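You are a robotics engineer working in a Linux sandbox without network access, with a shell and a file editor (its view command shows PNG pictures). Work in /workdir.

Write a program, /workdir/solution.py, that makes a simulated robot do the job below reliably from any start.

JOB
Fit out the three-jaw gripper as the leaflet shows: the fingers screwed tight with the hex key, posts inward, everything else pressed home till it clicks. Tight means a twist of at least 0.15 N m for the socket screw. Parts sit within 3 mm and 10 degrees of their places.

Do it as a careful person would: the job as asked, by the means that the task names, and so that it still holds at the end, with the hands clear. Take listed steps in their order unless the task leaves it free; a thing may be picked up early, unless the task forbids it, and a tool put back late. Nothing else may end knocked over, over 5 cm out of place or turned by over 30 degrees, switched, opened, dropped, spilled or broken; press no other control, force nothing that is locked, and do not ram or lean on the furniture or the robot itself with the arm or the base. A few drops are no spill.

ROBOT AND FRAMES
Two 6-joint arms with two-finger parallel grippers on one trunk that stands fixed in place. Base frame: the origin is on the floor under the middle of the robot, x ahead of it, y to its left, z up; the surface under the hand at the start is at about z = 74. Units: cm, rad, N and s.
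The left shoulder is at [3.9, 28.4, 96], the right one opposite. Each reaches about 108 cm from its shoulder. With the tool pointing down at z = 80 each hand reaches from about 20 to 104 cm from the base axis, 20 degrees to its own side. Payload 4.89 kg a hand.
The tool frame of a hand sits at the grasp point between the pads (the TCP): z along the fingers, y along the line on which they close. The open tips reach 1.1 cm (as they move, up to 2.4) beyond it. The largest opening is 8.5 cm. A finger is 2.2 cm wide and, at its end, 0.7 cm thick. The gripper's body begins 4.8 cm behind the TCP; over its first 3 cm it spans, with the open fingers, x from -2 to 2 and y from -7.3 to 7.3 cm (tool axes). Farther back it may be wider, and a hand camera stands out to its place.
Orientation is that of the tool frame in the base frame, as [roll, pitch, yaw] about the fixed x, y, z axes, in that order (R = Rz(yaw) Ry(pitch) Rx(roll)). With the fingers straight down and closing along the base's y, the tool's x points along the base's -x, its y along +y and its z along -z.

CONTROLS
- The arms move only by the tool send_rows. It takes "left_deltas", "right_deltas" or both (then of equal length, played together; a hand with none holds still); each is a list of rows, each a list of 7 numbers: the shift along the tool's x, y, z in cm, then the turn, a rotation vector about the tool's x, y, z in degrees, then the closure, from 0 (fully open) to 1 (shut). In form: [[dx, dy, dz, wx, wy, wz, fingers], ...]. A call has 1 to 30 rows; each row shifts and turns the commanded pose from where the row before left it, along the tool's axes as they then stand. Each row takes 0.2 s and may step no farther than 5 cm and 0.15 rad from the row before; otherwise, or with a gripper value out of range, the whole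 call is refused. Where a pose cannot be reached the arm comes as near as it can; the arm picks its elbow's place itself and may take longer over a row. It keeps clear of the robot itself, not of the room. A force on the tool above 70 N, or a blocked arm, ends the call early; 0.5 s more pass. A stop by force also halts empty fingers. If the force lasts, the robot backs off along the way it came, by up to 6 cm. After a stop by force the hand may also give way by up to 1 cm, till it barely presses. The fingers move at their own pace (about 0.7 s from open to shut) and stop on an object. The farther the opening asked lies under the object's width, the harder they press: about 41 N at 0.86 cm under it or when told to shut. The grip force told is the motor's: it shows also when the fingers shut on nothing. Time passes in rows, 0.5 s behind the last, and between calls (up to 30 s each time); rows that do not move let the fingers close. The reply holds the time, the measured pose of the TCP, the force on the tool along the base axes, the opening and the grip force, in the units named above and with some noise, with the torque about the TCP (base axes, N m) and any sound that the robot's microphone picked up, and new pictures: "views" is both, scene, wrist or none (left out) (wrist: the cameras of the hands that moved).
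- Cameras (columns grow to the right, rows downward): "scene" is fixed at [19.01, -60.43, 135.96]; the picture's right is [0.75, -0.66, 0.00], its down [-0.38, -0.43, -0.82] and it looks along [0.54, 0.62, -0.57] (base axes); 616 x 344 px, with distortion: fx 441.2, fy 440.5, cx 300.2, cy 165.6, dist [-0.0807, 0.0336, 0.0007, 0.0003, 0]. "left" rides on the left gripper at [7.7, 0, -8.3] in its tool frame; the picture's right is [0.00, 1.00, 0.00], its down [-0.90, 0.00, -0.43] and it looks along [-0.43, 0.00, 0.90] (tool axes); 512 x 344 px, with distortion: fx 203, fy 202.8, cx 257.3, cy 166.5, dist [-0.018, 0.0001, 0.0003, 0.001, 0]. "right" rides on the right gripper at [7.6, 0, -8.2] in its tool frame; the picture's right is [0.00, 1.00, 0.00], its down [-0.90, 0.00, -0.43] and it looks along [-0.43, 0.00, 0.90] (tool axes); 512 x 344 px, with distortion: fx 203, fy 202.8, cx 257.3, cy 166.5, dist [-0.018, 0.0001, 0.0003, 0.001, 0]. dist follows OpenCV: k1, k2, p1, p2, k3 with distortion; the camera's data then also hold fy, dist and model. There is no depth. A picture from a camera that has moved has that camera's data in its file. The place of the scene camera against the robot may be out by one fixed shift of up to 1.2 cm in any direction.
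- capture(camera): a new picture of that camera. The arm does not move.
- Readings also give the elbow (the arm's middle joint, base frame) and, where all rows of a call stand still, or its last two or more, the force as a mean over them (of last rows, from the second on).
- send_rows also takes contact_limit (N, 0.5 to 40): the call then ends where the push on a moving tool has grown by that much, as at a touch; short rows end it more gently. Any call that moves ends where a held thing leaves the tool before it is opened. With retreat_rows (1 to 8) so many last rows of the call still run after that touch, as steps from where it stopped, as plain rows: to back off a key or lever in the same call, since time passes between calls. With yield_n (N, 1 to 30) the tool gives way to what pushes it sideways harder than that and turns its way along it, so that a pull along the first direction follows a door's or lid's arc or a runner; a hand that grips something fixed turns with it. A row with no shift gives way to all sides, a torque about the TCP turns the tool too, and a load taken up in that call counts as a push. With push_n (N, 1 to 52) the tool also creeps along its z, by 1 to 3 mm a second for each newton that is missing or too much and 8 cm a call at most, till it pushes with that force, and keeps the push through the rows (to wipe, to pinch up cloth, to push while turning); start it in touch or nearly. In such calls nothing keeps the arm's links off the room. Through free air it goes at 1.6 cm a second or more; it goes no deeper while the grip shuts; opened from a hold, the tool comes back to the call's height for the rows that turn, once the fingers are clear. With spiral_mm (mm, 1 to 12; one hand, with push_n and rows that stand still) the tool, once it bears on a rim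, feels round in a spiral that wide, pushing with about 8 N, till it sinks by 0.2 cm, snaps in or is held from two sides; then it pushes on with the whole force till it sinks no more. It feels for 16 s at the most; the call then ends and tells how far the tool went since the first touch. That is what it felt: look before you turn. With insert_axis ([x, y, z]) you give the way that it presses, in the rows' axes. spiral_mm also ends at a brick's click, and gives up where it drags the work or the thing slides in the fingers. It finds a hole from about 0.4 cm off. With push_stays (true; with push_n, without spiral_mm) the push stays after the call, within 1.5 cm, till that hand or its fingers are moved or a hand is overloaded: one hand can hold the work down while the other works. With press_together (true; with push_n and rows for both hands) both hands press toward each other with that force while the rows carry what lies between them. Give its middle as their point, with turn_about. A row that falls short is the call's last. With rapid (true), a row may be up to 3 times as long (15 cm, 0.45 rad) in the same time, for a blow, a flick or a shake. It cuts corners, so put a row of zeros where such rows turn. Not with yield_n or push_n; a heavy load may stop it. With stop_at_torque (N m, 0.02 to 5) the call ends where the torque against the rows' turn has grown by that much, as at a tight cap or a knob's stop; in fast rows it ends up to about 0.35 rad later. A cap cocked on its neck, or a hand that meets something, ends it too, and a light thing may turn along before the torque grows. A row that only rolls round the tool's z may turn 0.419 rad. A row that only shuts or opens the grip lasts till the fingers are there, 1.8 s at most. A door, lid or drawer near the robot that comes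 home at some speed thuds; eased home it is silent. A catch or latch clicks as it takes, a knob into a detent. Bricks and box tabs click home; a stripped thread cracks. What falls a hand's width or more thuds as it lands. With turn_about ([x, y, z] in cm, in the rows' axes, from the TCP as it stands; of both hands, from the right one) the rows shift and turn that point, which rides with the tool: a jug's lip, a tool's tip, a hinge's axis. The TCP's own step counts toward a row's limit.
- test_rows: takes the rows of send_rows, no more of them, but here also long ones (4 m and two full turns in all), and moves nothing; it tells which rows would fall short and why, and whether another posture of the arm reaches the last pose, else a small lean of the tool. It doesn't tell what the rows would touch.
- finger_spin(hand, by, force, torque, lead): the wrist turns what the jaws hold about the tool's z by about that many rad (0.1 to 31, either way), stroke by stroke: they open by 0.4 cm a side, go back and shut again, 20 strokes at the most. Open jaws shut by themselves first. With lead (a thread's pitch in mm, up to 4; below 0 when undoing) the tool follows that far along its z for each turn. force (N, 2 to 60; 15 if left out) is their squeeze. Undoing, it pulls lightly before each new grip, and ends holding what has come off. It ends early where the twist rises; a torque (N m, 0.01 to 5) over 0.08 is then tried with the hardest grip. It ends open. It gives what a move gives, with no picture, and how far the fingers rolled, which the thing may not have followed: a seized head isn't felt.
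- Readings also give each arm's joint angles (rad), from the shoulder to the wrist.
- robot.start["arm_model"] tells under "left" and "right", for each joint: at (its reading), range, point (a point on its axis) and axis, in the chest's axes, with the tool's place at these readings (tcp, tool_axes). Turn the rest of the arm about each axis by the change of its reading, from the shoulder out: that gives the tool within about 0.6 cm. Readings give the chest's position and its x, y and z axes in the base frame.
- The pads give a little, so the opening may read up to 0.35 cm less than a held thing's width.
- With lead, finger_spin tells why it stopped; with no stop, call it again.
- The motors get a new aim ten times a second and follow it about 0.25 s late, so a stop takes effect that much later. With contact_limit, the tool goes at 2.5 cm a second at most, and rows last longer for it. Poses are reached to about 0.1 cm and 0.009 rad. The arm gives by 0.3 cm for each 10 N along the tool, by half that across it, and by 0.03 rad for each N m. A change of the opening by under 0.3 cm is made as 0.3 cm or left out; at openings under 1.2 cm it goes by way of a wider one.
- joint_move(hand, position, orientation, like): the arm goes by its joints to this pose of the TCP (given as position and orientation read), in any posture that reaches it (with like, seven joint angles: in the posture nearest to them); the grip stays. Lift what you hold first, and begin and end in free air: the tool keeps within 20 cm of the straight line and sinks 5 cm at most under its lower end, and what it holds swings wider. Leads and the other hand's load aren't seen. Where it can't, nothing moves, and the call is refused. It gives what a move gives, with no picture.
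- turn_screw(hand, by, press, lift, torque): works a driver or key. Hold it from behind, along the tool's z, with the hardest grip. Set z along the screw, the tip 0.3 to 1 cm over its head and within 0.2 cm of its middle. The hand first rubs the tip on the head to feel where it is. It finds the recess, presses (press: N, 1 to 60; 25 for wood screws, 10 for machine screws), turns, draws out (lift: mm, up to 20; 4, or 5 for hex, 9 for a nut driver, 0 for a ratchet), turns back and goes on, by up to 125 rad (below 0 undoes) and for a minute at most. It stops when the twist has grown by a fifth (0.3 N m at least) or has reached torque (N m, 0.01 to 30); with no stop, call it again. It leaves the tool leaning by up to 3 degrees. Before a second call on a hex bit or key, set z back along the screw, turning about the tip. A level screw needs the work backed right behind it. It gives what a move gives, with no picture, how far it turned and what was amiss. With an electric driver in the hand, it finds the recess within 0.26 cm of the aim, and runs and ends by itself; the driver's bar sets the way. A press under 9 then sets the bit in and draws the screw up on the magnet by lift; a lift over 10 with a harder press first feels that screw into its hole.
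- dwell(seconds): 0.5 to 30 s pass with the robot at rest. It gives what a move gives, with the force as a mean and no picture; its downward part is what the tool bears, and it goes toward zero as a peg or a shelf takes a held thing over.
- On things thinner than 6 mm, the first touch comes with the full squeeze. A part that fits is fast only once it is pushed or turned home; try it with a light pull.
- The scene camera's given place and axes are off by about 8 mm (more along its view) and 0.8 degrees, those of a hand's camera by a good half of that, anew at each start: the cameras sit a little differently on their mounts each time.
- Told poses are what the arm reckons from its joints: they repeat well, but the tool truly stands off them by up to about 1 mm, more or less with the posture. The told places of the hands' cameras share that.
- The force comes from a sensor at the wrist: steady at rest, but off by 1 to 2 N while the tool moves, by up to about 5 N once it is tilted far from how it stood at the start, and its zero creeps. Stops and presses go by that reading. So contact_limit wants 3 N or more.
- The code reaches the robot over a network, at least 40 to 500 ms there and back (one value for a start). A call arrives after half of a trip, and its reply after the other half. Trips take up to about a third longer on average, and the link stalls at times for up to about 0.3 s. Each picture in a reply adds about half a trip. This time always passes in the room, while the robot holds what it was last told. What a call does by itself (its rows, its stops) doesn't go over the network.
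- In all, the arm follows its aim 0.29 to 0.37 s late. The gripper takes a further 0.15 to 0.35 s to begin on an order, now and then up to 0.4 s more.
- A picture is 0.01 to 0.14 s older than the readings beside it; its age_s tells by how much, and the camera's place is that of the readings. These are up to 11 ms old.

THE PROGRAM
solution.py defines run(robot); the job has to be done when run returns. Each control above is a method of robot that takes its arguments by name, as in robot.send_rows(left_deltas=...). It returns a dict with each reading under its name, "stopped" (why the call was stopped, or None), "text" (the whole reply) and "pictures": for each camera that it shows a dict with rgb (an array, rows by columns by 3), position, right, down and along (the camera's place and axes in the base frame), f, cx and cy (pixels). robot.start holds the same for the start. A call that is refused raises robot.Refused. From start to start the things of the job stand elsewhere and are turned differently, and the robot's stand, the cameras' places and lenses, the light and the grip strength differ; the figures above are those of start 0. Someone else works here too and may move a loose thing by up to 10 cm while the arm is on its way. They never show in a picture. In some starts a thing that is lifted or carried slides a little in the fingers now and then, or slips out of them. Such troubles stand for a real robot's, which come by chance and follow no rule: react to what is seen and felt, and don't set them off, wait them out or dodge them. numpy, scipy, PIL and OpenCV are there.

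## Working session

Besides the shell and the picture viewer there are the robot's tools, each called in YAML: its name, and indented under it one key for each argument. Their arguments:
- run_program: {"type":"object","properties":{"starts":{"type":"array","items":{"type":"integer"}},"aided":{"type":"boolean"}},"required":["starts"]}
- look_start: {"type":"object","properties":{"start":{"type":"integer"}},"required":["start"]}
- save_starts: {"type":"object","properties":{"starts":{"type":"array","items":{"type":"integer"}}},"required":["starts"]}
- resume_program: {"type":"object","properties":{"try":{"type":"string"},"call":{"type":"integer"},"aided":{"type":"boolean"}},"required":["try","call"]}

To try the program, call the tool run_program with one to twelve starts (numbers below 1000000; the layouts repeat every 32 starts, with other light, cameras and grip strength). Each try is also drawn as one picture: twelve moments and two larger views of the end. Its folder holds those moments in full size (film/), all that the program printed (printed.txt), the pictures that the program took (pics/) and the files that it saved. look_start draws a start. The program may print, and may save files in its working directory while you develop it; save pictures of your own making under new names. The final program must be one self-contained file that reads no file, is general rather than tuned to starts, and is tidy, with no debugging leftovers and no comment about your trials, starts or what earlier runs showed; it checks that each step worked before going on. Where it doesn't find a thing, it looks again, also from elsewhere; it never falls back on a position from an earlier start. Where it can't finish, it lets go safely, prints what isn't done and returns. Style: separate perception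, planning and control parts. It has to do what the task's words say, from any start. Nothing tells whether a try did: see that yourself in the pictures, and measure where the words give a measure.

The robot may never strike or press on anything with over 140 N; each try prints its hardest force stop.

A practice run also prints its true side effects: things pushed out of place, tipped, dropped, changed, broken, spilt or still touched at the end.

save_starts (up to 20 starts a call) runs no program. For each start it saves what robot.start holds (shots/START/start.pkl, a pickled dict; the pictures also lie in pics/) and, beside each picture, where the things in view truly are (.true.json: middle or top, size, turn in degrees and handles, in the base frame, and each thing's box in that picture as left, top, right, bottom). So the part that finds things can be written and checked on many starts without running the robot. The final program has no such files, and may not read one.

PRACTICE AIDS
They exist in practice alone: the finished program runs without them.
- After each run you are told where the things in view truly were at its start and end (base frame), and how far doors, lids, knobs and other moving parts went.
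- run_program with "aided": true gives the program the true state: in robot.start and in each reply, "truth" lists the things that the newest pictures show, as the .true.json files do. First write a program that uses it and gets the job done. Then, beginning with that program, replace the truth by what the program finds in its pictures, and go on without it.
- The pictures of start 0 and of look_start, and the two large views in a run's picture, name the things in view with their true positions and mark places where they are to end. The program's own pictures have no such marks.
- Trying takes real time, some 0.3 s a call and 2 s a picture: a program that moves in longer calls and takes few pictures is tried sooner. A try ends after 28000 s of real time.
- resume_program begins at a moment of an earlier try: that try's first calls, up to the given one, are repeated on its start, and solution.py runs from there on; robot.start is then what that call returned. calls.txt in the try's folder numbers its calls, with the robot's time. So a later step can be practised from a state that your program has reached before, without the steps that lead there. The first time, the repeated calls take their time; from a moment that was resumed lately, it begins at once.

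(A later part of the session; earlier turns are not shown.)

```bash
cd /workdir && cat src/b_see.py
```

```text
# ======================================================================
# Perception
# ======================================================================

class View:
    """A hand camera's picture, with the tool pose at which it was taken."""

    def __init__(self, picture, hand, tool_pose, mount, gap):
        self.hand, self.tool, self.mount, self.gap = hand, tool_pose, mount, gap
        self.rgb = picture["rgb"].astype(np.float32)
        self.focal = vec(picture["f"], picture.get("fy", picture["f"]))
        self.centre = vec(picture["cx"], picture["cy"])
        self.dist = vec(*picture.get("dist", [0] * 5))
        self.shape = self.rgb.shape[:2]

    @property
    def camera(self):
        return self.tool @ self.mount

    def project(self, points, camera=None):
        c = (camera or self.camera).local(points)
        depth = np.maximum(c[..., 2], 0.3)
        x, y = c[..., 0] / depth, c[..., 1] / depth
        r2 = np.minimum(x * x + y * y, 4)
        k1, k2, p1, p2 = self.dist[:4]
        k = 1 + k1 * r2 + k2 * r2 * r2
        x_, y_ = np.clip(x, -2, 2), np.clip(y, -2, 2)
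        return np.stack([x * k + 2 * p1 * x_ * y_ + p2 * (r2 + 2 * x_ * x_),
                         y * k + 2 * p2 * x_ * y_ + p1 * (r2 + 2 * y_ * y_)], -1) * self.focal + self.centre

    def on_plane(self, pixels, z):
        """Where the rays through these pixels meet a level plane."""
        xy = (np.asarray(pixels, float) - self.centre) / self.focal
        ideal = xy
        for _ in range(2):
            r2 = (ideal ** 2).sum(-1, keepdims=True)
            ideal = xy / (1 + self.dist[0] * r2 + self.dist[1] * r2 * r2)
        camera = self.camera
        rays = np.concatenate([ideal, np.ones_like(ideal[..., :1])], -1) @ camera.R.T
        return camera.p + rays * ((z - camera.p[2]) / np.minimum(rays[..., 2], -1e-3))[..., None]

    def ground(self):
        return self.on_plane(np.stack(np.indices(self.shape)[::-1], -1), TABLE)

    def cover(self, solids, grow=0):
        """The pixels that these solids cover."""
        mask = np.zeros(self.shape, np.uint8)
        camera = self.camera
        for solid in solids:
            points = solid.corners()
            if camera.local(points)[:, 2].min() < 1:
                points = solid.skin(solid.half.max() / 4)
                points = points[camera.local(points)[:, 2] > 0.5]
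            if len(points) > 2:
                hull = cv2.convexHull(np.round(self.project(points) * 16).astype(np.int32))
                cv2.fillConvexPoly(mask, hull, 1, shift=4)
        if grow:
            mask = cv2.dilate(mask, cv2.getStructuringElement(cv2.MORPH_ELLIPSE, (2 * grow + 1,) * 2))
        return mask > 0

    def own_hand(self, grow=4):
        return self.cover(placed(hand_solids(self.gap)[:-1], self.tool), grow)

    def colour(self, blur):
        """Brightness, warmth (red over blue) and greenness, all as logarithms."""
        r, g, b = np.moveaxis(np.log(cv2.GaussianBlur(self.rgb, (0, 0), blur) + 4), -1, 0)
        return np.dstack([(r + g + b) / 3, r - b, g - (r + b) / 2])


def sample(image, pixels, outside=0.0):
    """Bilinear samples of an image at (column, row) places."""
    flat = np.asarray(pixels, np.float32).reshape(-1, 2)
    count = len(flat)
    flat = np.pad(flat, ((0, -count % 1024), (0, 0))).reshape(-1, 1024, 2)
    values = cv2.remap(image.astype(np.float32), flat, None, cv2.INTER_LINEAR,
                       borderMode=cv2.BORDER_CONSTANT, borderValue=(outside,) * 4)
    return values.reshape(-1, *image.shape[2:])[:count].reshape(*pixels.shape[:-1], *image.shape[2:])


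def grid(xs, ys, z=0.0):
    return np.array([(x, y, z) for x in xs for y in ys], float)


def table_colour(colour, usable):
    """The commonest warm colour among the usable pixels."""
    pixels = colour[usable][::3]
    pixels = pixels[pixels[:, 1] > 0.12]
    if len(pixels) < 200:
        raise Failed("the table is not in view")
    mode = np.median(pixels, axis=0)
    for _ in range(4):
        distance = norm((pixels - mode) / vec(0.5, 0.1, 0.04))
        mode = np.median(pixels[distance <= np.median(distance)], axis=0)
    return mode


def find_fixture(views):
    """The fixture's rough pose, by its pattern of dark, steel and bare table, and how well it fits."""
    around = grid(np.arange(-13, 10, 1.5), np.arange(-11, 31, 1.5))
    apart = clearance(FIXTURE, around)
    tops = lambda solids: np.vstack([p[p[:, 2] > p[:, 2].max() - 0.01] for p in (
        Solid(s.pose, s.half - vec(0.5, 0.5, 0), s.is_round).skin(1.3) for s in solids)])
    dark = tops([BODY, *TRAYS])
    pattern = [dark[clearance(TOWER[3:], dark) > 0.8], tops([PORT_BLOCK, *JAW_BARS]),
               around[(apart > 1) & (apart < 3)]]
    evidence = []
    for view in views:
        colour, ground, free = view.colour(1.0), view.ground(), ~view.own_hand(12)
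        table = table_colour(colour, free & (np.abs(ground[..., 1]) < 45) & (norm(ground[..., :2]) < 100))
        light, warmth = colour[..., 0] - table[0], colour[..., 1] / table[1]
        grey = np.clip(3 - 4.5 * warmth, -1, 1)
        maps = [np.minimum(grey, np.clip(-4 * light, -1, 1)), np.minimum(grey, np.clip(4 * light + 1, -1, 1)), -grey]
        evidence.append([m * free for m in maps])

    def best_of(places, yaws):
        scores = np.zeros((len(yaws), len(places)))
        for row, yaw in zip(scores, yaws):
            for view, maps in zip(views, evidence):
                for points, image in zip(pattern, maps):
                    row += sample(image, view.project(places[:, None] + points @ turn(UP, yaw).T)).mean(1)
        i, j = np.unravel_index(scores.argmax(), scores.shape)
        return Pose(places[j], turn(UP, yaws[i])), scores[i, j] / 3

    pose, _ = best_of(grid(np.arange(32, 92, 1.5), np.arange(-24, 24.1, 1.5), TABLE), [-12, 0, 12])
    near = np.arange(-2, 2.1, 0.4)
    return best_of(pose.p + grid(near, near), heading(pose.R[:, 0]) + np.arange(-8, 9, 2))


def fixture_edges():
    """Points on the fixture's sharpest edges, each with the way to the bright side of it."""
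    def rim(centre, radius, count, bright_outside=True):
        points = ring(radius, centre[2], count, centre)
        return points, unit(points - centre) * (1 if bright_outside else -1)

    def border(solid, spacing):
        points, inward = [], []
        for axis, sign in itertools.product((0, 1), (1, -1)):
            for along in np.arange(0.4 - solid.half[1 - axis], solid.half[1 - axis] - 0.3, spacing):
                q = solid.half * sign * np.eye(3)[axis] + along * np.eye(3)[1 - axis] + solid.half * UP
                points.append(solid.pose @ q)
                inward.append(-sign * solid.pose.R[:, axis])
        return np.array(points), np.array(inward)

    edges = [border(bar, 0.45) for bar in JAW_BARS] + [border(PORT_BLOCK, 0.55)]
    edges += [rim(UP * JAW_TOP, 1.4, 20, False), rim(UP * JAW_TOP, 0.85, 16)]
    for jaw in JAWS:
        edges += [rim(jaw @ vec(PIN_RADIUS, 0, JAW_TOP), 0.52, 12), rim(jaw @ vec(SCREW_RADIUS, 0, JAW_TOP), 0.38, 8)]
    return [np.vstack(column) for column in zip(*edges)]


def hidden(solids, points, eye):
    """Which points these solids hide from the eye."""
    steps = np.arange(0.4, 9, 0.4)[:, None, None]
    return clearance(solids, points + steps * unit(eye - points)).min(0) < -0.05


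def find_edges(view, image, points, across, reach):
    """Searches across each model edge for the steepest rise of the image; gives pixels, normals and rises."""
    pixels = view.project(points)
    along = unit(view.project(points + 0.02 * np.cross(across, UP)) - pixels)
    normal = np.c_[-along[:, 1], along[:, 0]]
    normal *= np.sign((normal * (view.project(points + 0.02 * across) - pixels)).sum(1))[:, None]
    offsets = np.arange(-reach - 0.75, reach + 0.76, 0.25)
    profile = sample(image, pixels[:, None] + offsets[:, None] * normal[:, None], np.nan)
    rise = np.nan_to_num(profile[:, 6:] - profile[:, :-6])
    peak, rows = np.clip(rise.argmax(1), 1, rise.shape[1] - 2), np.arange(len(rise))
    before, top, after = (rise[rows, peak + k] for k in (-1, 0, 1))
    between = np.clip(0.5 * (before - after) / np.minimum(before - 2 * top + after, -1e-6), -1, 1)
    found = pixels + (offsets[3:-3][peak] + 0.25 * between)[:, None] * normal
    return found, normal, np.where((top >= before) & (top >= after), top, 0)


def calibrate(views, fixture):
    """Fits one hand's camera mount and the fixture's pose, as that hand reckons it, to its views.

    The mount is corrected in place. Gives the fixture's pose and the share of edges that fit."""
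    points, across = fixture_edges()
    mount = views[0].mount
    greys = [cv2.GaussianBlur(view.rgb.mean(2), (0, 0), 0.6) for view in views]
    usable = []
    for view in views:
        world = fixture @ points
        blocked = sample(view.own_hand(14), view.project(world), 1) > 0
        usable.append(~blocked & ~hidden(placed(TOWER, fixture), world, view.camera.p))
    state, rough = np.zeros(11), fixture
    spread = vec(0.5, 0.5, 0.5, 0.3, 0.3, 0.3, 2, 2, 0.05, 3, 0.5)

    def poses(s):
        return CAMERA_MOUNT @ Pose(s[:3], turn(s[3:6])), rough @ Pose(s[6:9], turn(UP, s[9]))

    for reach, farthest in ((14, 22), (10, 22), (6, 22), (3, 22), (5, 60), (3.5, 60), (2.5, 60), (2, 60), (2, 60)):
        matches = []
        for view, grey, use in zip(views, greys, usable):
            found, normal, rise = find_edges(view, grey, fixture @ points[use], across[use] @ fixture.R.T, reach)
            good = (rise > 0.05 * np.median(grey)) & (norm(view.camera.p - fixture @ (UP * JAW_TOP)) < farthest)
            matches.append((points[use][good], found[good], normal[good]))

        def misfit(s):
            camera, frame = poses(s)
            errors = [((view.project(frame @ model, view.tool @ camera) - found) * normal).sum(1) + s[10]
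                      for view, (model, found, normal) in zip(views, matches)]
            return np.concatenate([*errors, np.tile(0.1 * s / spread, 4), np.tile(3 * s[8], 100)])

        state = least_squares(misfit, state, loss="cauchy", f_scale=max(0.35, reach / 6), max_nfev=8).x
        camera, fixture = poses(state)
        mount.p, mount.R = camera.p, camera.R
    fitting = np.abs(misfit(state)[:sum(len(model) for model, _, _ in matches)]) < 0.8
    return fixture, fitting.sum() / max(1, sum(use.sum() for use in usable))


@dataclass(eq=False)
class Part:
    kind: Kind
    pose: Pose
    quality: float = 0.0    # how plainly it shows, up to about 0.6
    looks: list = field(default_factory=list)
    head_known: bool = False

    @property
    def solids(self):
        return placed(self.kind.solids + ([KEY_SHAFT, KEY_HOLDER] if self.kind is KEY else []), self.pose)

    @property
    def plain(self):
        return self.quality > (0.1 if self.kind in (PIN, SCREW) else 0.22)

    @property
    def axis(self):
        return self.pose.R[:, 2]


def sharpness(ray):
    """How much a view from that far and that steep is worth; 1 from 25 cm straight above."""
    return (25 * np.maximum(ray[..., 2], 0) / (ray ** 2).sum(-1)) ** 3


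def plan_view(views, images, points):
    """The mean of what the views show at these points, and the weight behind it; NaN pixels do not count."""
    total, weight = np.zeros(points.shape[:-1]), np.zeros(points.shape[:-1])
    for view, image in zip(views, images):
        seen = sample(image, view.project(points), np.nan)
        w = np.isfinite(seen) * sharpness(view.camera.p - points)
        total += w * np.nan_to_num(seen)
        weight += w
    return total / (weight + 1e-6), weight


class Bench:
    """What stands fast: the fixture, the table's edges, the leaflet, and what has been mounted so far."""

    def __init__(self, fixtures, views):
        self.fixtures = fixtures
        self.frame = Pose(np.mean([f.p for f in fixtures.values()], axis=0), fixtures["left"].R)
        self.mounted, self.parts = [], []
        bare, paper = [], []
        for view in views:
            colour, free = view.colour(1.0), ~view.own_hand() & ~view.cover(placed(FIXTURE, self.frame))
            near = norm(self.frame.local(view.ground()) / vec(20, 45, 1)) < 1
            light, warmth, green = np.moveaxis(colour - table_colour(colour, free & near), -1, 0)
            bare.append(np.where(free, (np.abs(warmth) < 0.14) & (np.abs(green) < 0.05), np.nan))
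            paper.append(np.where(free, (warmth < -0.15) & (light > 0.25), np.nan))
        self.front = -self.table_end(views, bare, -X, 15, np.arange(-35, 36, 2.0))
        self.back = self.table_end(views, bare, X, 10, np.r_[32:46:1.0, -46:-32:1.0], share=0.6)
        self.left = self.table_end(views, bare, Y, 35, np.arange(-10, 16, 1.0))
        self.right = -self.table_end(views, bare, -Y, 35, np.arange(-15, 11, 1.0))
        self.leaflet = self.find_leaflet(views, paper)

    def table_end(self, views, bare, way, start, across, share=0.5):
        """How far the bare table goes from the hub in one direction."""
        steps = np.arange(start, 80, 0.5)
        points = steps[:, None, None] * way + across[:, None] * np.cross(UP, way)
        seen = plan_view(views, bare, self.frame @ points)[0].mean(1)
        return steps[np.argmax(ndimage.maximum_filter1d(seen, 5, origin=-2) < share)]

    def find_leaflet(self, views, paper):
        """The leaflet as a leaning slab on a foot, placed by the white rim along its lower edge."""
        def contrast(poses, inside, outside):
            points = np.array([pose @ np.vstack([inside, outside]) for pose in poses])
            seen = plan_view(views, paper, self.frame @ points)[0]
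            return poses[np.argmax(seen[:, :len(inside)].mean(1) - seen[:, len(inside):].mean(1))]

        along = np.arange(-15, 16, 1.5)
        edge = contrast([Pose([x, 0, 0], turn(UP, yaw)) for x in np.arange(9, 30, 0.25) for yaw in range(-16, 17)],
                        grid([0.3, 0.7], along), grid([-0.3, -1], along))
        edge = contrast([edge @ Pose([0, y, 0]) for y in np.arange(-12, 12.1, 0.5)],
                        grid([0.3, 0.7], [-20.5, -19, -17, 17, 19, 20.5]), grid([0.3, 0.7], [-25, -23, -22, 22, 23, 25]))
        slab = box(0, 33, -21.5, 21.5, -0.8, 0.3).placed(Pose(R=turn(Y, -55)))
        return placed([slab, box(-0.2, 20, -22, 22, 0, 0.6)], self.frame @ edge)

    def floor(self, points):
        """The height of what a part would lie on: the table, the base plate or a tray."""
        local = self.frame.local(points)
        height = np.zeros(local.shape[:-1])
        for solid in (PLATE, *TRAYS):
            over = (np.abs(local - solid.pose.p) < solid.half)[..., :2].all(-1)
            height[over] = 2 * solid.half[2]
        return TABLE + height

    def near_fixture(self, point, margin=2.0):
        return clearance(FIXTURE, self.frame.local(point)) < margin

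    def room(self):
        """The table, the wall at its left, the stores behind, and the leaflet."""
        return [*placed([box(self.front, 80, self.right, self.left, -10, 0),
                         box(-90, 80, self.left + 1.5, self.left + 20, -10, 150),
                         box(self.back, 80, self.right, self.left, 0, 13),
                         box(self.back + 13, 80, self.right, self.left, 0, 60)], self.frame),
                *self.leaflet]

    def obstacles(self, but=None):
        things = [part for part in self.mounted + self.parts if part is not but]
        return [*self.room(), *placed(FIXTURE, self.frame), *(s for t in things for s in t.solids)]


def smooth_over(image, weight, sigma):
    """A blur that draws only on the weighted pixels."""
    size = image.shape[1::-1]
    stack = cv2.resize(np.dstack([image * weight[..., None], weight]).astype(np.float32), None,
                       fx=0.25, fy=0.25, interpolation=cv2.INTER_AREA)
    stack = cv2.GaussianBlur(stack, (0, 0), sigma / 4) + 0.01 * cv2.GaussianBlur(stack, (0, 0), sigma)
    stack = cv2.resize(stack, size)
    return stack[..., :-1] / (stack[..., -1:] + 1e-6)


def ramp(value, none, full):
    return np.clip((value - none) / (full - none), 0, 1)


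class Look:
    """A view turned into maps of how much each pixel looks like each material, NaN where it cannot tell."""

    def __init__(self, view, bench):
        self.view, frame = view, bench.fixtures[view.hand]
        colour = view.colour(0.6)
        ground = frame.local(view.ground())
        scale = view.focal[0] / (view.camera.p[2] - TABLE)
        low = placed([PLATE, *TRAYS], frame)
        lids = [Solid(s.pose.ahead(s.half[2]), s.half * vec(1, 1, 0)) for s in low]
        on_table = ((ground[..., 0] > bench.front + 0.7) & (ground[..., 0] < bench.back - 0.5)
                    & (ground[..., 1] > bench.right + 1.5) & (ground[..., 1] < bench.left - 1.5))
        self.clear = ~view.own_hand() & ~view.cover(bench.leaflet, 2)
        tall = placed([*TOWER, NOOK], frame) + [s for part in bench.mounted for s in part.solids]
        free = self.clear & on_table & ~view.cover(tall, 2)
        table = free & ~view.cover(low, 2)
        plate = free & view.cover(lids, 2) & ~view.cover(placed(BOLTS + TRAY_HOLES, frame), 1)
        plate &= ~ndimage.binary_dilation(view.cover(low) & ~view.cover(lids))

        usual = table_colour(colour, table)
        off = np.abs(colour - usual)
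        plain = table & (off[..., 1] < 0.16) & (off[..., 2] < 0.06)
        for _ in range(2):
            base = smooth_over(colour, plain, 2.2 * scale)
            off = np.abs(colour - base)
            plain = table & (off[..., 0] < 0.3) & (off[..., 1] < 0.09) & (off[..., 2] < 0.05)
        light, warmth, green = np.moveaxis(colour - np.where(table[..., None], base, usual), -1, 0)
        dark, pale = ramp(light, -0.3, -1.1), ramp(warmth, -0.04, -0.3) * ramp(light, -0.7, -0.35)
        if plate.sum() > 50:
            shade = self.plate_shade(colour[..., 0], plate & view.cover(lids), frame, scale)
            dark = np.where(plate, ramp(shade, -0.03, -0.6), dark)
            pale = np.where(plate, ramp(shade, 0.15, 0.7) * ramp(warmth, -0.12, -0.25), pale)
        tinted = np.maximum(ramp(warmth, -0.6, -0.9), ramp(np.abs(green), 0.1, 0.2))
        yellow = ramp(green, 0.1, 0.5)
        self.maps = {name: np.where(where, value, np.nan).astype(np.float32) for name, value, where in (
            ("black", dark * (1 - ramp(warmth, 0.15, 0.4)) * (1 - tinted), table | plate),
            ("steel", pale * (1 - tinted), table | plate),
            ("blue", ramp(warmth, -0.45, -1.1), free),
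            ("red", ramp(green, -0.05, -0.35), free),
            ("amber", ramp(warmth, 0.08, 0.6) * ramp(green, 0.0, 0.05), free),
            ("yellow", yellow * ramp(green - 0.3 * warmth, -0.02, 0.05), self.clear))}

    def plate_shade(self, light, plate, frame, scale):
        """Brightness against the bare plate, which darkens toward the foot of the gripper's body."""
        points = frame.local(self.view.on_plane(np.argwhere(plate)[:, ::-1], TABLE + PLATE_TOP))
        shadow = np.zeros_like(light)
        shadow[plate] = np.exp(-np.maximum(clearance(TOWER[:2], points), 0) / 1.2)
        plain, depth = plate, 0.0
        for _ in range(4):
            smooth = smooth_over(np.dstack([light, shadow]), plain, 2 * scale)
            a, b = light - smooth[..., 0], shadow - smooth[..., 1]
            depth = np.clip((a * b)[plain].sum() / ((b * b)[plain].sum() + 1), -1.5, 0)
            shade = a - depth * b
            plain = plate & (np.abs(shade) < max(0.12, np.quantile(np.abs(shade[plate]), 0.7)))
        return shade

    def hide(self, part):
        """Takes a part that is accounted for out of the maps."""
        covered = self.view.cover(part.solids, 2)
        for image in self.maps.values():
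            image[covered] = np.nan


class Outline:
    """Scores poses of a part in one look, by how much more of its materials lies inside its outline than around it."""
    RIM = 0.45

    def __init__(self, look, kind, near):
        self.view, self.camera, self.kind = look.view, look.view.camera, kind
        corners = [solid.corners() for solid, _ in kind.pieces]
        self.corners, self.splits = np.vstack(corners), np.cumsum([len(c) for c in corners])[:-1]
        self.middles = np.array([solid.pose.p for solid, _ in kind.pieces])
        self.materials = sorted({material for _, material in kind.pieces if material})
        self.labels = [self.materials.index(material) + 2 if material else 0 for _, material in kind.pieces]
        self.per_cm = self.view.focal[0] / max(self.camera.local(near)[2], 3)
        self.fine = int(np.clip(round(28 / self.per_cm), 1, 4))
        self.per_cm *= self.fine

        reach = norm(self.corners).max() + 1.4
        pixels = self.view.project(near + reach * unit(np.array(list(itertools.product((-1, 0, 1), repeat=3)))))
        self.low = np.clip(np.floor(pixels.min(0)), 0, vec(*self.view.shape[::-1]) - 4).astype(int)
        high = np.clip(np.ceil(pixels.max(0)), self.low + 4, self.view.shape[::-1]).astype(int)
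        maps = [look.maps[name][self.low[1]:high[1], self.low[0]:high[0]] for name in self.materials]
        around = np.max([m for m, name in zip(maps, self.materials) if name != "black" or len(maps) == 1], axis=0)
        self.layers = [cv2.resize(np.dstack([np.nan_to_num(m), np.isfinite(m)]).astype(np.float32), None,
                                  fx=self.fine, fy=self.fine) for m in (around, *maps)]

    def measure(self, pose):
        """The score and the area that was seen, both in square cm."""
        pixels = (self.view.project(pose @ self.corners, self.camera) - self.low + 0.5) * self.fine - 0.5
        hulls = [cv2.convexHull(h) for h in np.split(np.round(pixels * 16).astype(np.int32), self.splits)]
        image = np.zeros(self.layers[0].shape[:2], np.uint8)
        cv2.polylines(image, hulls, True, 1, max(2, round(2 * self.RIM * self.per_cm)), shift=4)
        order = range(len(hulls))
        if self.kind.lies:
            order = np.argsort(-norm(pose @ self.middles - self.camera.p))
        for i in order:
            cv2.fillConvexPoly(image, hulls[i], self.labels[i], shift=4)
        sums = []
        for label, layer in enumerate(self.layers, 1):
            mask = cv2.compare(image, label, cv2.CMP_EQ)
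            sums.append(vec(*cv2.mean(layer, mask)[:2]) * cv2.countNonZero(mask) / self.per_cm ** 2)
        rim, (evidence, area) = sums[0], np.sum(sums[1:], axis=0)
        return evidence - area * (0.2 + (rim[0] + 0.15) / (rim[1] + 0.3)), area


def climb(score, start, steps, rounds):
    """Maximises a score by steps along each axis that are halved when none helps."""
    best, top = np.array(start, float), score(np.array(start, float))
    for halving in range(rounds):
        for _ in range(8):
            before = top
            for move in np.diag(steps) / 2 ** halving:
                for sign in (1, -1):
                    value = score(best + sign * move)
                    if value > top:
                        best, top = best + sign * move, value
                        break
            if top == before:
                break
    return best, top


def resting(kind, bench, x, y, yaw, lift=0.0, tilt=0.0):
    """The pose in which a part comes to rest there; a lying part's head points along yaw."""
    if not kind.lies:
        above = 5.5 if kind is KEY else kind.half_length
        return Pose([x, y, bench.floor(vec(x, y, 0)) + above + lift], turn(UP, yaw))
    along = np.linspace(-1, 1, 21) * kind.half_length
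    radius = kind.radius(along)
    props = bench.floor(vec(x, y, 0) + along[:, None] * towards(yaw)) + radius
    slopes = np.linspace(-0.7, 0.7, 71)
    heights = (props - slopes[:, None] * along).max(1)
    i = np.argmin(heights + slopes * np.average(along, weights=radius ** 2))
    tilt += np.degrees(np.arctan(slopes[i]))
    return Pose([x, y, heights[i] + lift], turn(UP, yaw) @ turn(Y, 90 - tilt))


def fit_part(kind, near, looks, bench, behind=0.0):
    """The resting pose near a point that fits the best of the looks best; its middle may lie behind that point."""
    first = resting(kind, bench, *near[:2], 0)
    outlines = [Outline(look, kind, first.p) for look in looks]
    worth = np.array([o.measure(first)[1] * sharpness(o.camera.p - first.p) for o in outlines])
    order = [i for i in np.argsort(-worth)[:6] if worth[i] > 0.1 * worth.max()]
    outlines = [outlines[i] for i in order]
    tower = placed(TOWER, bench.frame) if bench.near_fixture(near, 3) else []
    spine = np.linspace(-1, 1, 5)[:, None] * UP * kind.half_length

    def score(state, count=6):
        pose = resting(kind, bench, *state)
        value = sum(o.measure(pose)[0] for o in outlines[:count])
        if tower and kind.lies:
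            value -= 10 * max(0, 0.25 - clearance(tower[:2], pose @ spine).min())
        return value

    def rough(state):
        return score(state, 3)

    yaws = [0] if kind is PAD else range(0, 360, 20)
    starts = sorted(([*(near - behind * towards(yaw))[:2], yaw] for yaw in yaws), key=rough)[-2:]
    states = [climb(rough, start, [0.4, 0.4, 12], 3)[0] for start in starts]
    if len(yaws) > 1:
        states.append(climb(rough, max(states, key=score) + vec(0, 0, 180), [0.4, 0.4, 12], 3)[0])
    state = climb(score, max(states, key=score), [0.12, 0.12, 3], 3)[0]
    if kind.lies and tower and len(outlines) > 2:
        state = climb(lambda s: score(s) - 0.1 * len(outlines) * (abs(s[3]) + abs(s[4]) / 40),
                      [*state, 0, 0], [0.16, 0.16, 4, 0.2, 8], 3)[0]
    pose = resting(kind, bench, *state)
    area = sum(o.measure(pose)[1] for o in outlines)
    return Part(kind, pose, score(state) / (area + 1.0), [looks[i] for i in order])


def spots(material, height, looks, bench, count):
    """The places where the looks together show most of a material."""
    xs, ys = np.arange(bench.front, bench.back, 0.25), np.arange(bench.right, bench.left, 0.25)
    points = bench.frame @ grid(xs, ys).reshape(len(xs), len(ys), 3)
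    points[..., 2] = bench.floor(points) + height
    seen, weight = plan_view([look.view for look in looks], [look.maps[material] for look in looks], points)
    seen = ndimage.gaussian_filter(seen * weight / (weight + 0.15), 2.2)
    found = []
    while len(found) < count and seen.max() > 0.2:
        peak = points[np.unravel_index(seen.argmax(), seen.shape)]
        blob = (norm(points - peak) < 3) & (seen > 0.5 * seen.max())
        pieces = ndimage.label(blob)[0]
        blob = pieces == pieces.flat[seen.argmax()]
        found.append(np.average(points[blob], axis=0, weights=seen[blob]))
        seen[ndimage.binary_dilation(blob, iterations=3)] = 0
    return found


def find_parts(looks, bench, wanted):
    """Finds up to the wanted number of each kind, the plainest kinds first; each find hides its pixels."""
    parts = []
    for kinds, material, height, behind in (
            ([KEY], "yellow", 10, 0), ([BLUE], "blue", 0.9, 1), ([RED], "red", 0.9, 1),
            ([PAD, PUSHER], "amber", 1.2, 0), ([FINGER], "steel", 1.2, 0),
            ([PIN], "steel", 0.6, 0), ([SCREW], "black", 0.55, 0)):
        count = sum(wanted.get(kind, 0) for kind in kinds)
        fits = [fit_part(kind, near, looks, bench, behind)
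                for near in (spots(material, height, looks, bench, count + 4) if count else []) for kind in kinds]
        DEBUG.extend(fits)
        for part in sorted(fits, key=lambda part: -part.quality):
            enough = sum(p.kind is part.kind for p in parts) >= wanted.get(part.kind, 0)
            cores = np.array([solid.pose.p for solid in part.solids])
            taken = any(clearance(p.solids, cores).min() < 0.2 for p in parts)
            if part.plain and not enough and not taken:
                parts.append(part)
                for look in looks:
                    look.hide(part)
    return parts


DEBUG = []
```

```bash
cd /workdir && cat src/c_plan.py
```

```text
# ======================================================================
# Planning
# ======================================================================

TRAVEL = 94.0           # the height at which a hand passes over everything
PARK = {"left": Pose([50, 35, 102], tool()), "right": Pose([48, -46, 102], tool())}


def free_yaw(hand, position):
    """The tool's yaw at which the wrist is in the middle of its roll."""
    reach = position[:2] - vec(6, 42 * SIDE[hand])
    return heading(reach) + SIDE[hand] * np.degrees(np.arcsin(13.6 / max(norm(reach), 20)))


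def lean_and_yaw(hand, pose):
    """A pose's orientation as a lean from the vertical and a yaw within the wrist's roll."""
    z = pose.R[:, 2]
    lean = unit(np.cross(-UP, z)) * np.degrees(np.arccos(np.clip(-z[2], -1, 1)))
    middle = free_yaw(hand, pose.p)
    return lean, middle + wrap(heading(-turn(-lean) @ pose.R[:, 0]) - middle)


def poses_between(hand, start, end, step):
    """Poses a row apart; the yaw goes the way round that the wrist can follow."""
    a, b = (np.r_[pose.p, *lean_and_yaw(hand, pose)] for pose in (start, end))
    d = b - a
    only_rolls = norm(d[:3]) < 0.1 and norm(d[3:6]) < 0.3
    turning = norm(d[3:6]) + abs(d[6])
    count = max(1, int(np.ceil(max(norm(d[:3]) / step, turning / (22 if only_rolls else 8.4)) - 1e-6)))
    states = [a + d * (i + 1) / count for i in range(count)]
    return [Pose(s[:3], turn(s[3:6]) @ tool(s[6])) for s in states]


def rows_along(hand, path, step):
    rows, last = [], path[0]
    for start, end in zip(path, path[1:]):
        for pose in poses_between(hand, start, end, step):
            change = last.inverse() @ pose
            row = np.r_[change.p, turn_vector(change.R)]
            if abs(row[5]) > 8.5:
                row[:5] = 0
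            rows.append(row)
            last = last @ Pose(row[:3], turn(row[3:]))
    return rows


class Arm:
    """One arm's kinematics; angles count from those at which the robot describes it."""

    def __init__(self, model, chest):
        used = [i for i, axis in enumerate(model["axis"]) if any(axis)]
        self.points = chest @ np.array(model["point"])[used]
        self.axes = np.array(model["axis"])[used] @ chest.R.T
        self.limits = np.degrees(np.array(model["range"]) - np.array(model["at"])[:, None])[used]
        self.tool = chest @ Pose(model["tcp"], np.array(model["tool_axes"]).T)

    def forward(self, angles):
        frame, points, axes = Pose(), [], []
        for point, axis, R in zip(self.points, self.axes, turn(self.axes * angles[:, None])):
            points.append(frame @ point)
            axes.append(frame.R @ axis)
            frame = frame @ Pose(point - R @ point, R)
        return frame @ self.tool, np.array(points), np.array(axes)

    def spine(self, goal):
        """Points along the arm from the elbow to the hand with the tool at a pose; None if that is out of reach."""
        angles = np.zeros(6)
        for _ in range(30):
            pose, points, axes = self.forward(angles)
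            z = pose.R[:, 2]
            error = np.r_[goal.p - pose.p, 30 * np.cross(z, goal.R[:, 2])]
            if norm(error) < 0.05:
                break
            jacobian = np.c_[np.cross(axes, pose.p - points), 30 * (axes - np.outer(axes @ z, z))].T
            step = np.degrees(np.linalg.solve(jacobian.T @ jacobian + 4 * np.eye(6), jacobian.T @ error))
            angles = np.clip(angles + step / max(1, np.abs(step).max() / 25), *(self.limits + vec(10, -10)).T)
        else:
            return None
        if norm((points[3] - points[0])[:2]) < 15.5 or min(points[5, 0], goal.p[0]) < 23:
            return None
        middle = self.limits[5].mean()
        if abs(wrap(turn_vector(goal.R @ pose.R.T) @ axes[5] - middle)) > self.limits[5, 1] - middle - 15:
            return None
        return np.vstack([np.linspace(a, b, 6) for a, b in zip(points[2:], points[3:])])


@cache
def hand_points(gap):
    """Points on the fingers and points on the rest of the hand."""
    solids = hand_solids(gap)
    return np.vstack([s.skin(0.5) for s in solids[:4]]), np.vstack([s.skin(1.2) for s in solids[4:]])


@dataclass
class Grip:
    hand: str
    part: Part
    pose: Pose
    width: float
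    opening: float
    ready: bool             # whether the part can go on to its place from this grip, or has to be laid down first

    @property
    def held(self):
        """The part's pose in the tool frame."""
        return self.pose.inverse() @ self.part.pose

    @property
    def hover(self):
        return self.pose.ahead(-8)


def stands_out(kind):
    """How much of a lying part's head is left free for the second hand."""
    return 1.3 if kind in (PIN, SCREW) else 1.7


def held_by_head(kind):
    """A lying part's pose in the hand that has taken it over."""
    return Pose([0, 0, tip_reach(2) - (stands_out(kind) - 0.3) + kind.half_length], DOWN)


def width_across(kind, z):
    """A part's width under fingers that close across its axis at z."""
    return 2 * float(kind.radius(z + np.linspace(-0.9, 0.9, 7)).max())


def ways_to_hold(part, ready):
    """Each as: the point between the pads, the closing direction, the width, how far the tips may pass, a cost."""
    kind, centre, (along, across, axis) = part.kind, part.pose.p, part.pose.R.T
    if kind is KEY:
        return [(centre + 4.2 * axis, across, 1.9, 1.3, 0)]
    if kind is PAD:
        return [(centre + 0.2 * axis, towards(yaw), 1.8, 0.75, 0) for yaw in range(0, 180, 20)]
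    if kind is FINGER:
        bar = centre - 1.6 * axis
        return [(bar + x * along, across, 2.0, 0.5, abs(x)) for x in (0, 0.8)] + [(bar, along, 5.2, 0.5, 4)]
    across = unit(np.cross(UP, axis))
    deepest = float(kind.radius(kind.half_length)) - 0.12
    if ready:
        z = kind.half_length - stands_out(kind) - 1.1
        return [(centre + z * axis, across, width_across(kind, z), min(deepest, 0.4) if kind is SCREW else deepest, 0)]
    return [(centre + z * axis, turn(UP, skew) @ across, width_across(kind, z), deepest, 2 * abs(z) + abs(skew) / 12)
            for z in (0, 0.8, -0.8) for skew in (0, 20, -20, 40, -40)] + [
        (centre, turn(UP, skew) @ axis, 2 * kind.half_length, deepest, 2 + abs(skew) / 8) for skew in (0, 12, -12)]


def stances(hand, part, ready):
    """Every way worth trying for the fingers to stand round a part, the cheapest first.

    Each as: a cost, the pose of the point midway between the fingertips, the width, how far the tips may pass."""
    lies = part.kind.lies
    rolls = (0,) if ready and not lies else (0, 8, -8, 16, -16) + (() if ready else (26, -26))
    pitches, sides = ((0,), (0,)) if ready else ((0, 12, -12, 24, -24, 36, -36, 48, -48), (0, 0.7, -0.7))
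    leans = [(abs(roll) / 8 + abs(pitch) / 15, turn(X, roll) @ turn(Y, pitch)) for roll in rolls for pitch in pitches]
    found = []
    for (point, way, width, deepest, cost), sign in itertools.product(ways_to_hold(part, ready), (1, -1)):
        y = sign * way
        square = part.axis if ready and lies else y
        z = unit(square * square[2] - UP)
        level = np.c_[np.cross(y, z), y, z]
        cost += abs(wrap(heading(-level[:, 0]) - free_yaw(hand, point))) / 200
        for (dearer, lean), x in itertools.product(leans, sides):
            found.append((cost + dearer + abs(x), Pose(point, level @ lean) @ Pose(-x * X), width, deepest))
    return sorted(found, key=lambda stance: stance[0])


class Planner:
    """Chooses grips, places and poses that the arms reach with room to spare."""

    def __init__(self, bench, start):
        chest = Pose(start["chest position"], np.array(start["chest axes"]).T)
        self.bench = bench
        self.arms = {hand: Arm(start["arm_model"][hand], chest) for hand in SIDE}
        self.parked = {hand: np.vstack([self.arms[hand].spine(PARK[hand]), PARK[hand].p]) for hand in SIDE}

    def reaches(self, hand, *poses):
        for pose in poses:
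            spine = self.arms[hand].spine(pose)
            if spine is None or clearance(self.bench.room(), spine).min() < 7:
                return False
            if norm(spine[:, None] - self.parked[OTHER[hand]]).min() < 19:
                return False
        return True

    def nearby(self, point, but=None):
        """The obstacles that a hand at this point could meet, the nearest first."""
        solids = [(s.distance(point), s) for s in self.bench.obstacles(but)]
        return [s for distance, s in sorted(solids, key=lambda pair: pair[0]) if distance < 28]

    @staticmethod
    def has_room(pose, gap, obstacles, margin):
        """Whether the hand stays clear, even if it is off to any side by the margin."""
        fingers, rest = hand_points(round(gap, 1))
        fingers, rest = ((pose @ fingers)[:, None] + ring(margin, 0, 4)), pose @ rest
        for solid in obstacles:
            distance = solid.distance(pose.p)
            if distance < 4 + gap / 2 and solid.distance(fingers).min() < 0.05:
                return False
            if distance < 20 and solid.distance(rest).min() < 0.4 + 1.5 * margin:
                return False
        return True

    def find_grip(self, hand, part, ready, accept=lambda grip: True):
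        """The best grip on a part: upright, deep and wide open, as far as its surroundings allow."""
        if not 22 < norm(part.pose.p[:2] - self.arms[hand].points[0, :2]) < 95:
            return None
        obstacles = self.nearby(part.pose.p, part)
        body = np.vstack([s.skin(0.5) for s in placed(part.kind.solids, part.pose)])
        best, least = None, np.inf
        for cost, tips, width, deepest in stances(hand, part, ready):
            if cost >= least:
                break
            local = tips.local(body)
            between = local[np.abs(local[:, 0]) < 1.15, 1]
            tips, span = tips @ Pose(Y * (between.max() + between.min()) / 2), np.ptp(between)
            grips = [(3 * less + (1.6 / spare) ** 2 - 1, spare / 5,
                      Grip(hand, part, tips.ahead(deepest - less * (deepest - 0.12) - tip_reach(width)),
                           width, min(span + spare, FULL_GAP), ready))
                     for less in (0, 0.3, 0.6, 1) for spare in (1.6, 1.0, 0.6)]
            _, margin, easiest = grips[-1]
            if not (self.has_room(easiest.pose, easiest.opening, obstacles, margin) and accept(easiest)
                    and self.reaches(hand, easiest.pose, easiest.hover.at_height(TRAVEL))):
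                continue
            for dearer, margin, grip in sorted(grips, key=lambda choice: choice[0]):
                way_out = [grip.pose.ahead(-2), grip.pose.ahead(-5), grip.hover, grip.hover.shifted(4 * UP)]
                if (cost + dearer < least and self.has_room(grip.pose, width, obstacles, 0)
                        and all(self.has_room(pose, grip.opening, obstacles, margin) for pose in [grip.pose, *way_out])
                        and all(clearance(obstacles, body + pose.p - grip.pose.p).min() > 0 for pose in way_out)):
                    best, least = grip, cost + dearer
        return best

    def mount_pose(self, hand, kind, held, place, gap):
        """The tool pose that puts a held part at its place on the fixture; round parts may turn as they like."""
        home = self.bench.fixtures[hand] @ place
        obstacles = self.nearby(home.p)
        poses = [home @ Pose(R=turn(UP, yaw)) @ held.inverse() for yaw in ([0] if kind is FINGER else range(0, 360, 15))]
        poses.sort(key=lambda pose: abs(lean_and_yaw(hand, pose)[1] - free_yaw(hand, pose.p)))
        if not self.reaches(hand, poses[0], poses[0].at_height(TRAVEL)):
            return None
        for margin, pose in itertools.product((0.6, 0.3, 0.1), poses[:16]):
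            if self.has_room(pose, gap, obstacles, margin):
                return pose
        return None

    def ready_grip(self, hand, part, place):
        """A grip from which the part can go on to its place: in the same hand, or a lying part in the other."""
        kind = part.kind
        if not kind.lies:
            return self.find_grip(hand, part, True,
                                  lambda g: self.mount_pose(hand, kind, g.held, place, g.width + 1) is not None)
        if self.mount_pose(OTHER[hand], kind, held_by_head(kind), place, 3) is None:
            return None
        return self.find_grip(hand, part, True)

    def any_grip(self, part):
        grips = (self.find_grip(hand, part, False) for hand in self.hands_for(part))
        return next(filter(None, grips), None)

    @staticmethod
    def hands_for(part):
        return sorted(SIDE, key=lambda hand: -SIDE[hand] * part.pose.p[1])

    def lay_down_pose(self, hand, kind, held, gap):
        """A tool pose that puts a held part on open table, where both hands can get at it."""
        bench, axis = self.bench, held.R[:, 2]
        if not kind.lies:
            down = -axis
        else:
            down = unit(UP - X) if abs(axis[2]) > 0.8 else unit(UP - axis[2] * axis)
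        lean = turn(unit(np.cross(down, UP)), np.degrees(np.arccos(np.clip(down[2], -1, 1))))
        spots = bench.frame @ grid(np.arange(bench.front + 7, 8, 1.5), np.arange(-30, 30.1, 1.5))
        spots = spots[spots[:, 0] > 32]
        others = bench.obstacles()[1:]
        merit = np.minimum(clearance(others, spots + UP), 7) - 0.08 * np.abs(spots[:, 1] - 6 * SIDE[hand])
        for spot, yaw in itertools.product(spots[np.argsort(-merit)[:40]], (0, 45, -45, 90, -90)):
            turned = Pose(R=tool(free_yaw(hand, spot) + yaw) @ lean)
            part = turned @ held
            lowest = min(s.corners()[:, 2].min() for s in placed(kind.solids, part))
            pose = turned.shifted(spot - vec(*part.p[:2], lowest))
            if self.has_room(pose.shifted(0.5 * UP), gap, self.nearby(spot), 0.6) and self.reaches(hand, pose):
                return pose
        raise Failed(f"there is no room to lay the {kind.name} down")

    def meeting(self, giver, kind, held):
        """The poses of both hands, leaning toward each other, at which one takes the part's head from the other."""
        taker = OTHER[giver]
        head = vec(max(36, self.bench.frame.p[0] - 16), 0, 91)
        taking = Pose(head, turn(X, -45 * SIDE[taker]) @ tool())
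        taking = taking.shifted(-taking.R @ (held_by_head(kind) @ (UP * kind.half_length)))
        R = min((turn(X, -45 * SIDE[giver]) @ tool(yaw) for yaw in (90, -90)),
                key=lambda R: R @ held.R[:, 2] @ taking.R[:, 2])
        return Pose(head - R @ (held @ (UP * kind.half_length)), R), taking

    def pin_viewpoint(self, hand, pin, pitches=(20, 10, 0)):
        """A pose that brings the camera low over a pin, with the pin lying across the picture."""
        obstacles = self.nearby(pin.pose.p)
        yaws = [heading(pin.axis) + side + skew for skew in (0, 15, -15) for side in (90, -90)]
        for pitch, yaw in itertools.product(pitches, yaws):
            turned = Pose(R=tool(yaw, pitch))
            camera = turned @ CAMERA_MOUNT
            lowest = min((turned @ points)[:, 2].min() for points in hand_points(FULL_GAP))
            ray = camera.R @ vec(0, -0.5, 1)
            eye = pin.pose.p - ray * (camera.p[2] - lowest + TABLE + 0.9 - pin.pose.p[2]) / -ray[2]
            pose = turned.shifted(eye - camera.p)
            if self.has_room(pose, FULL_GAP, obstacles, 0.3) and self.reaches(hand, pose, pose.at_height(TRAVEL)) and (
                    self.has_room(pose.shifted(4 * UP), FULL_GAP, obstacles, 0.3)):
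                return pose
        return None

    def stays_in_reach(self, part):
        """Whether a part could still be taken when all that comes before it is mounted."""
        bench, kinds = self.bench, list(PLACES)
        mounted, parts = bench.mounted, bench.parts
        bench.mounted = [Part(kind, bench.frame @ place) for kind in kinds[:kinds.index(part.kind) + 1]
                         for place in PLACES[kind]]
        bench.parts = []
        grips = [self.find_grip(hand, part, True) for hand in SIDE]
        bench.mounted, bench.parts = mounted, parts
        return any(grips)
```

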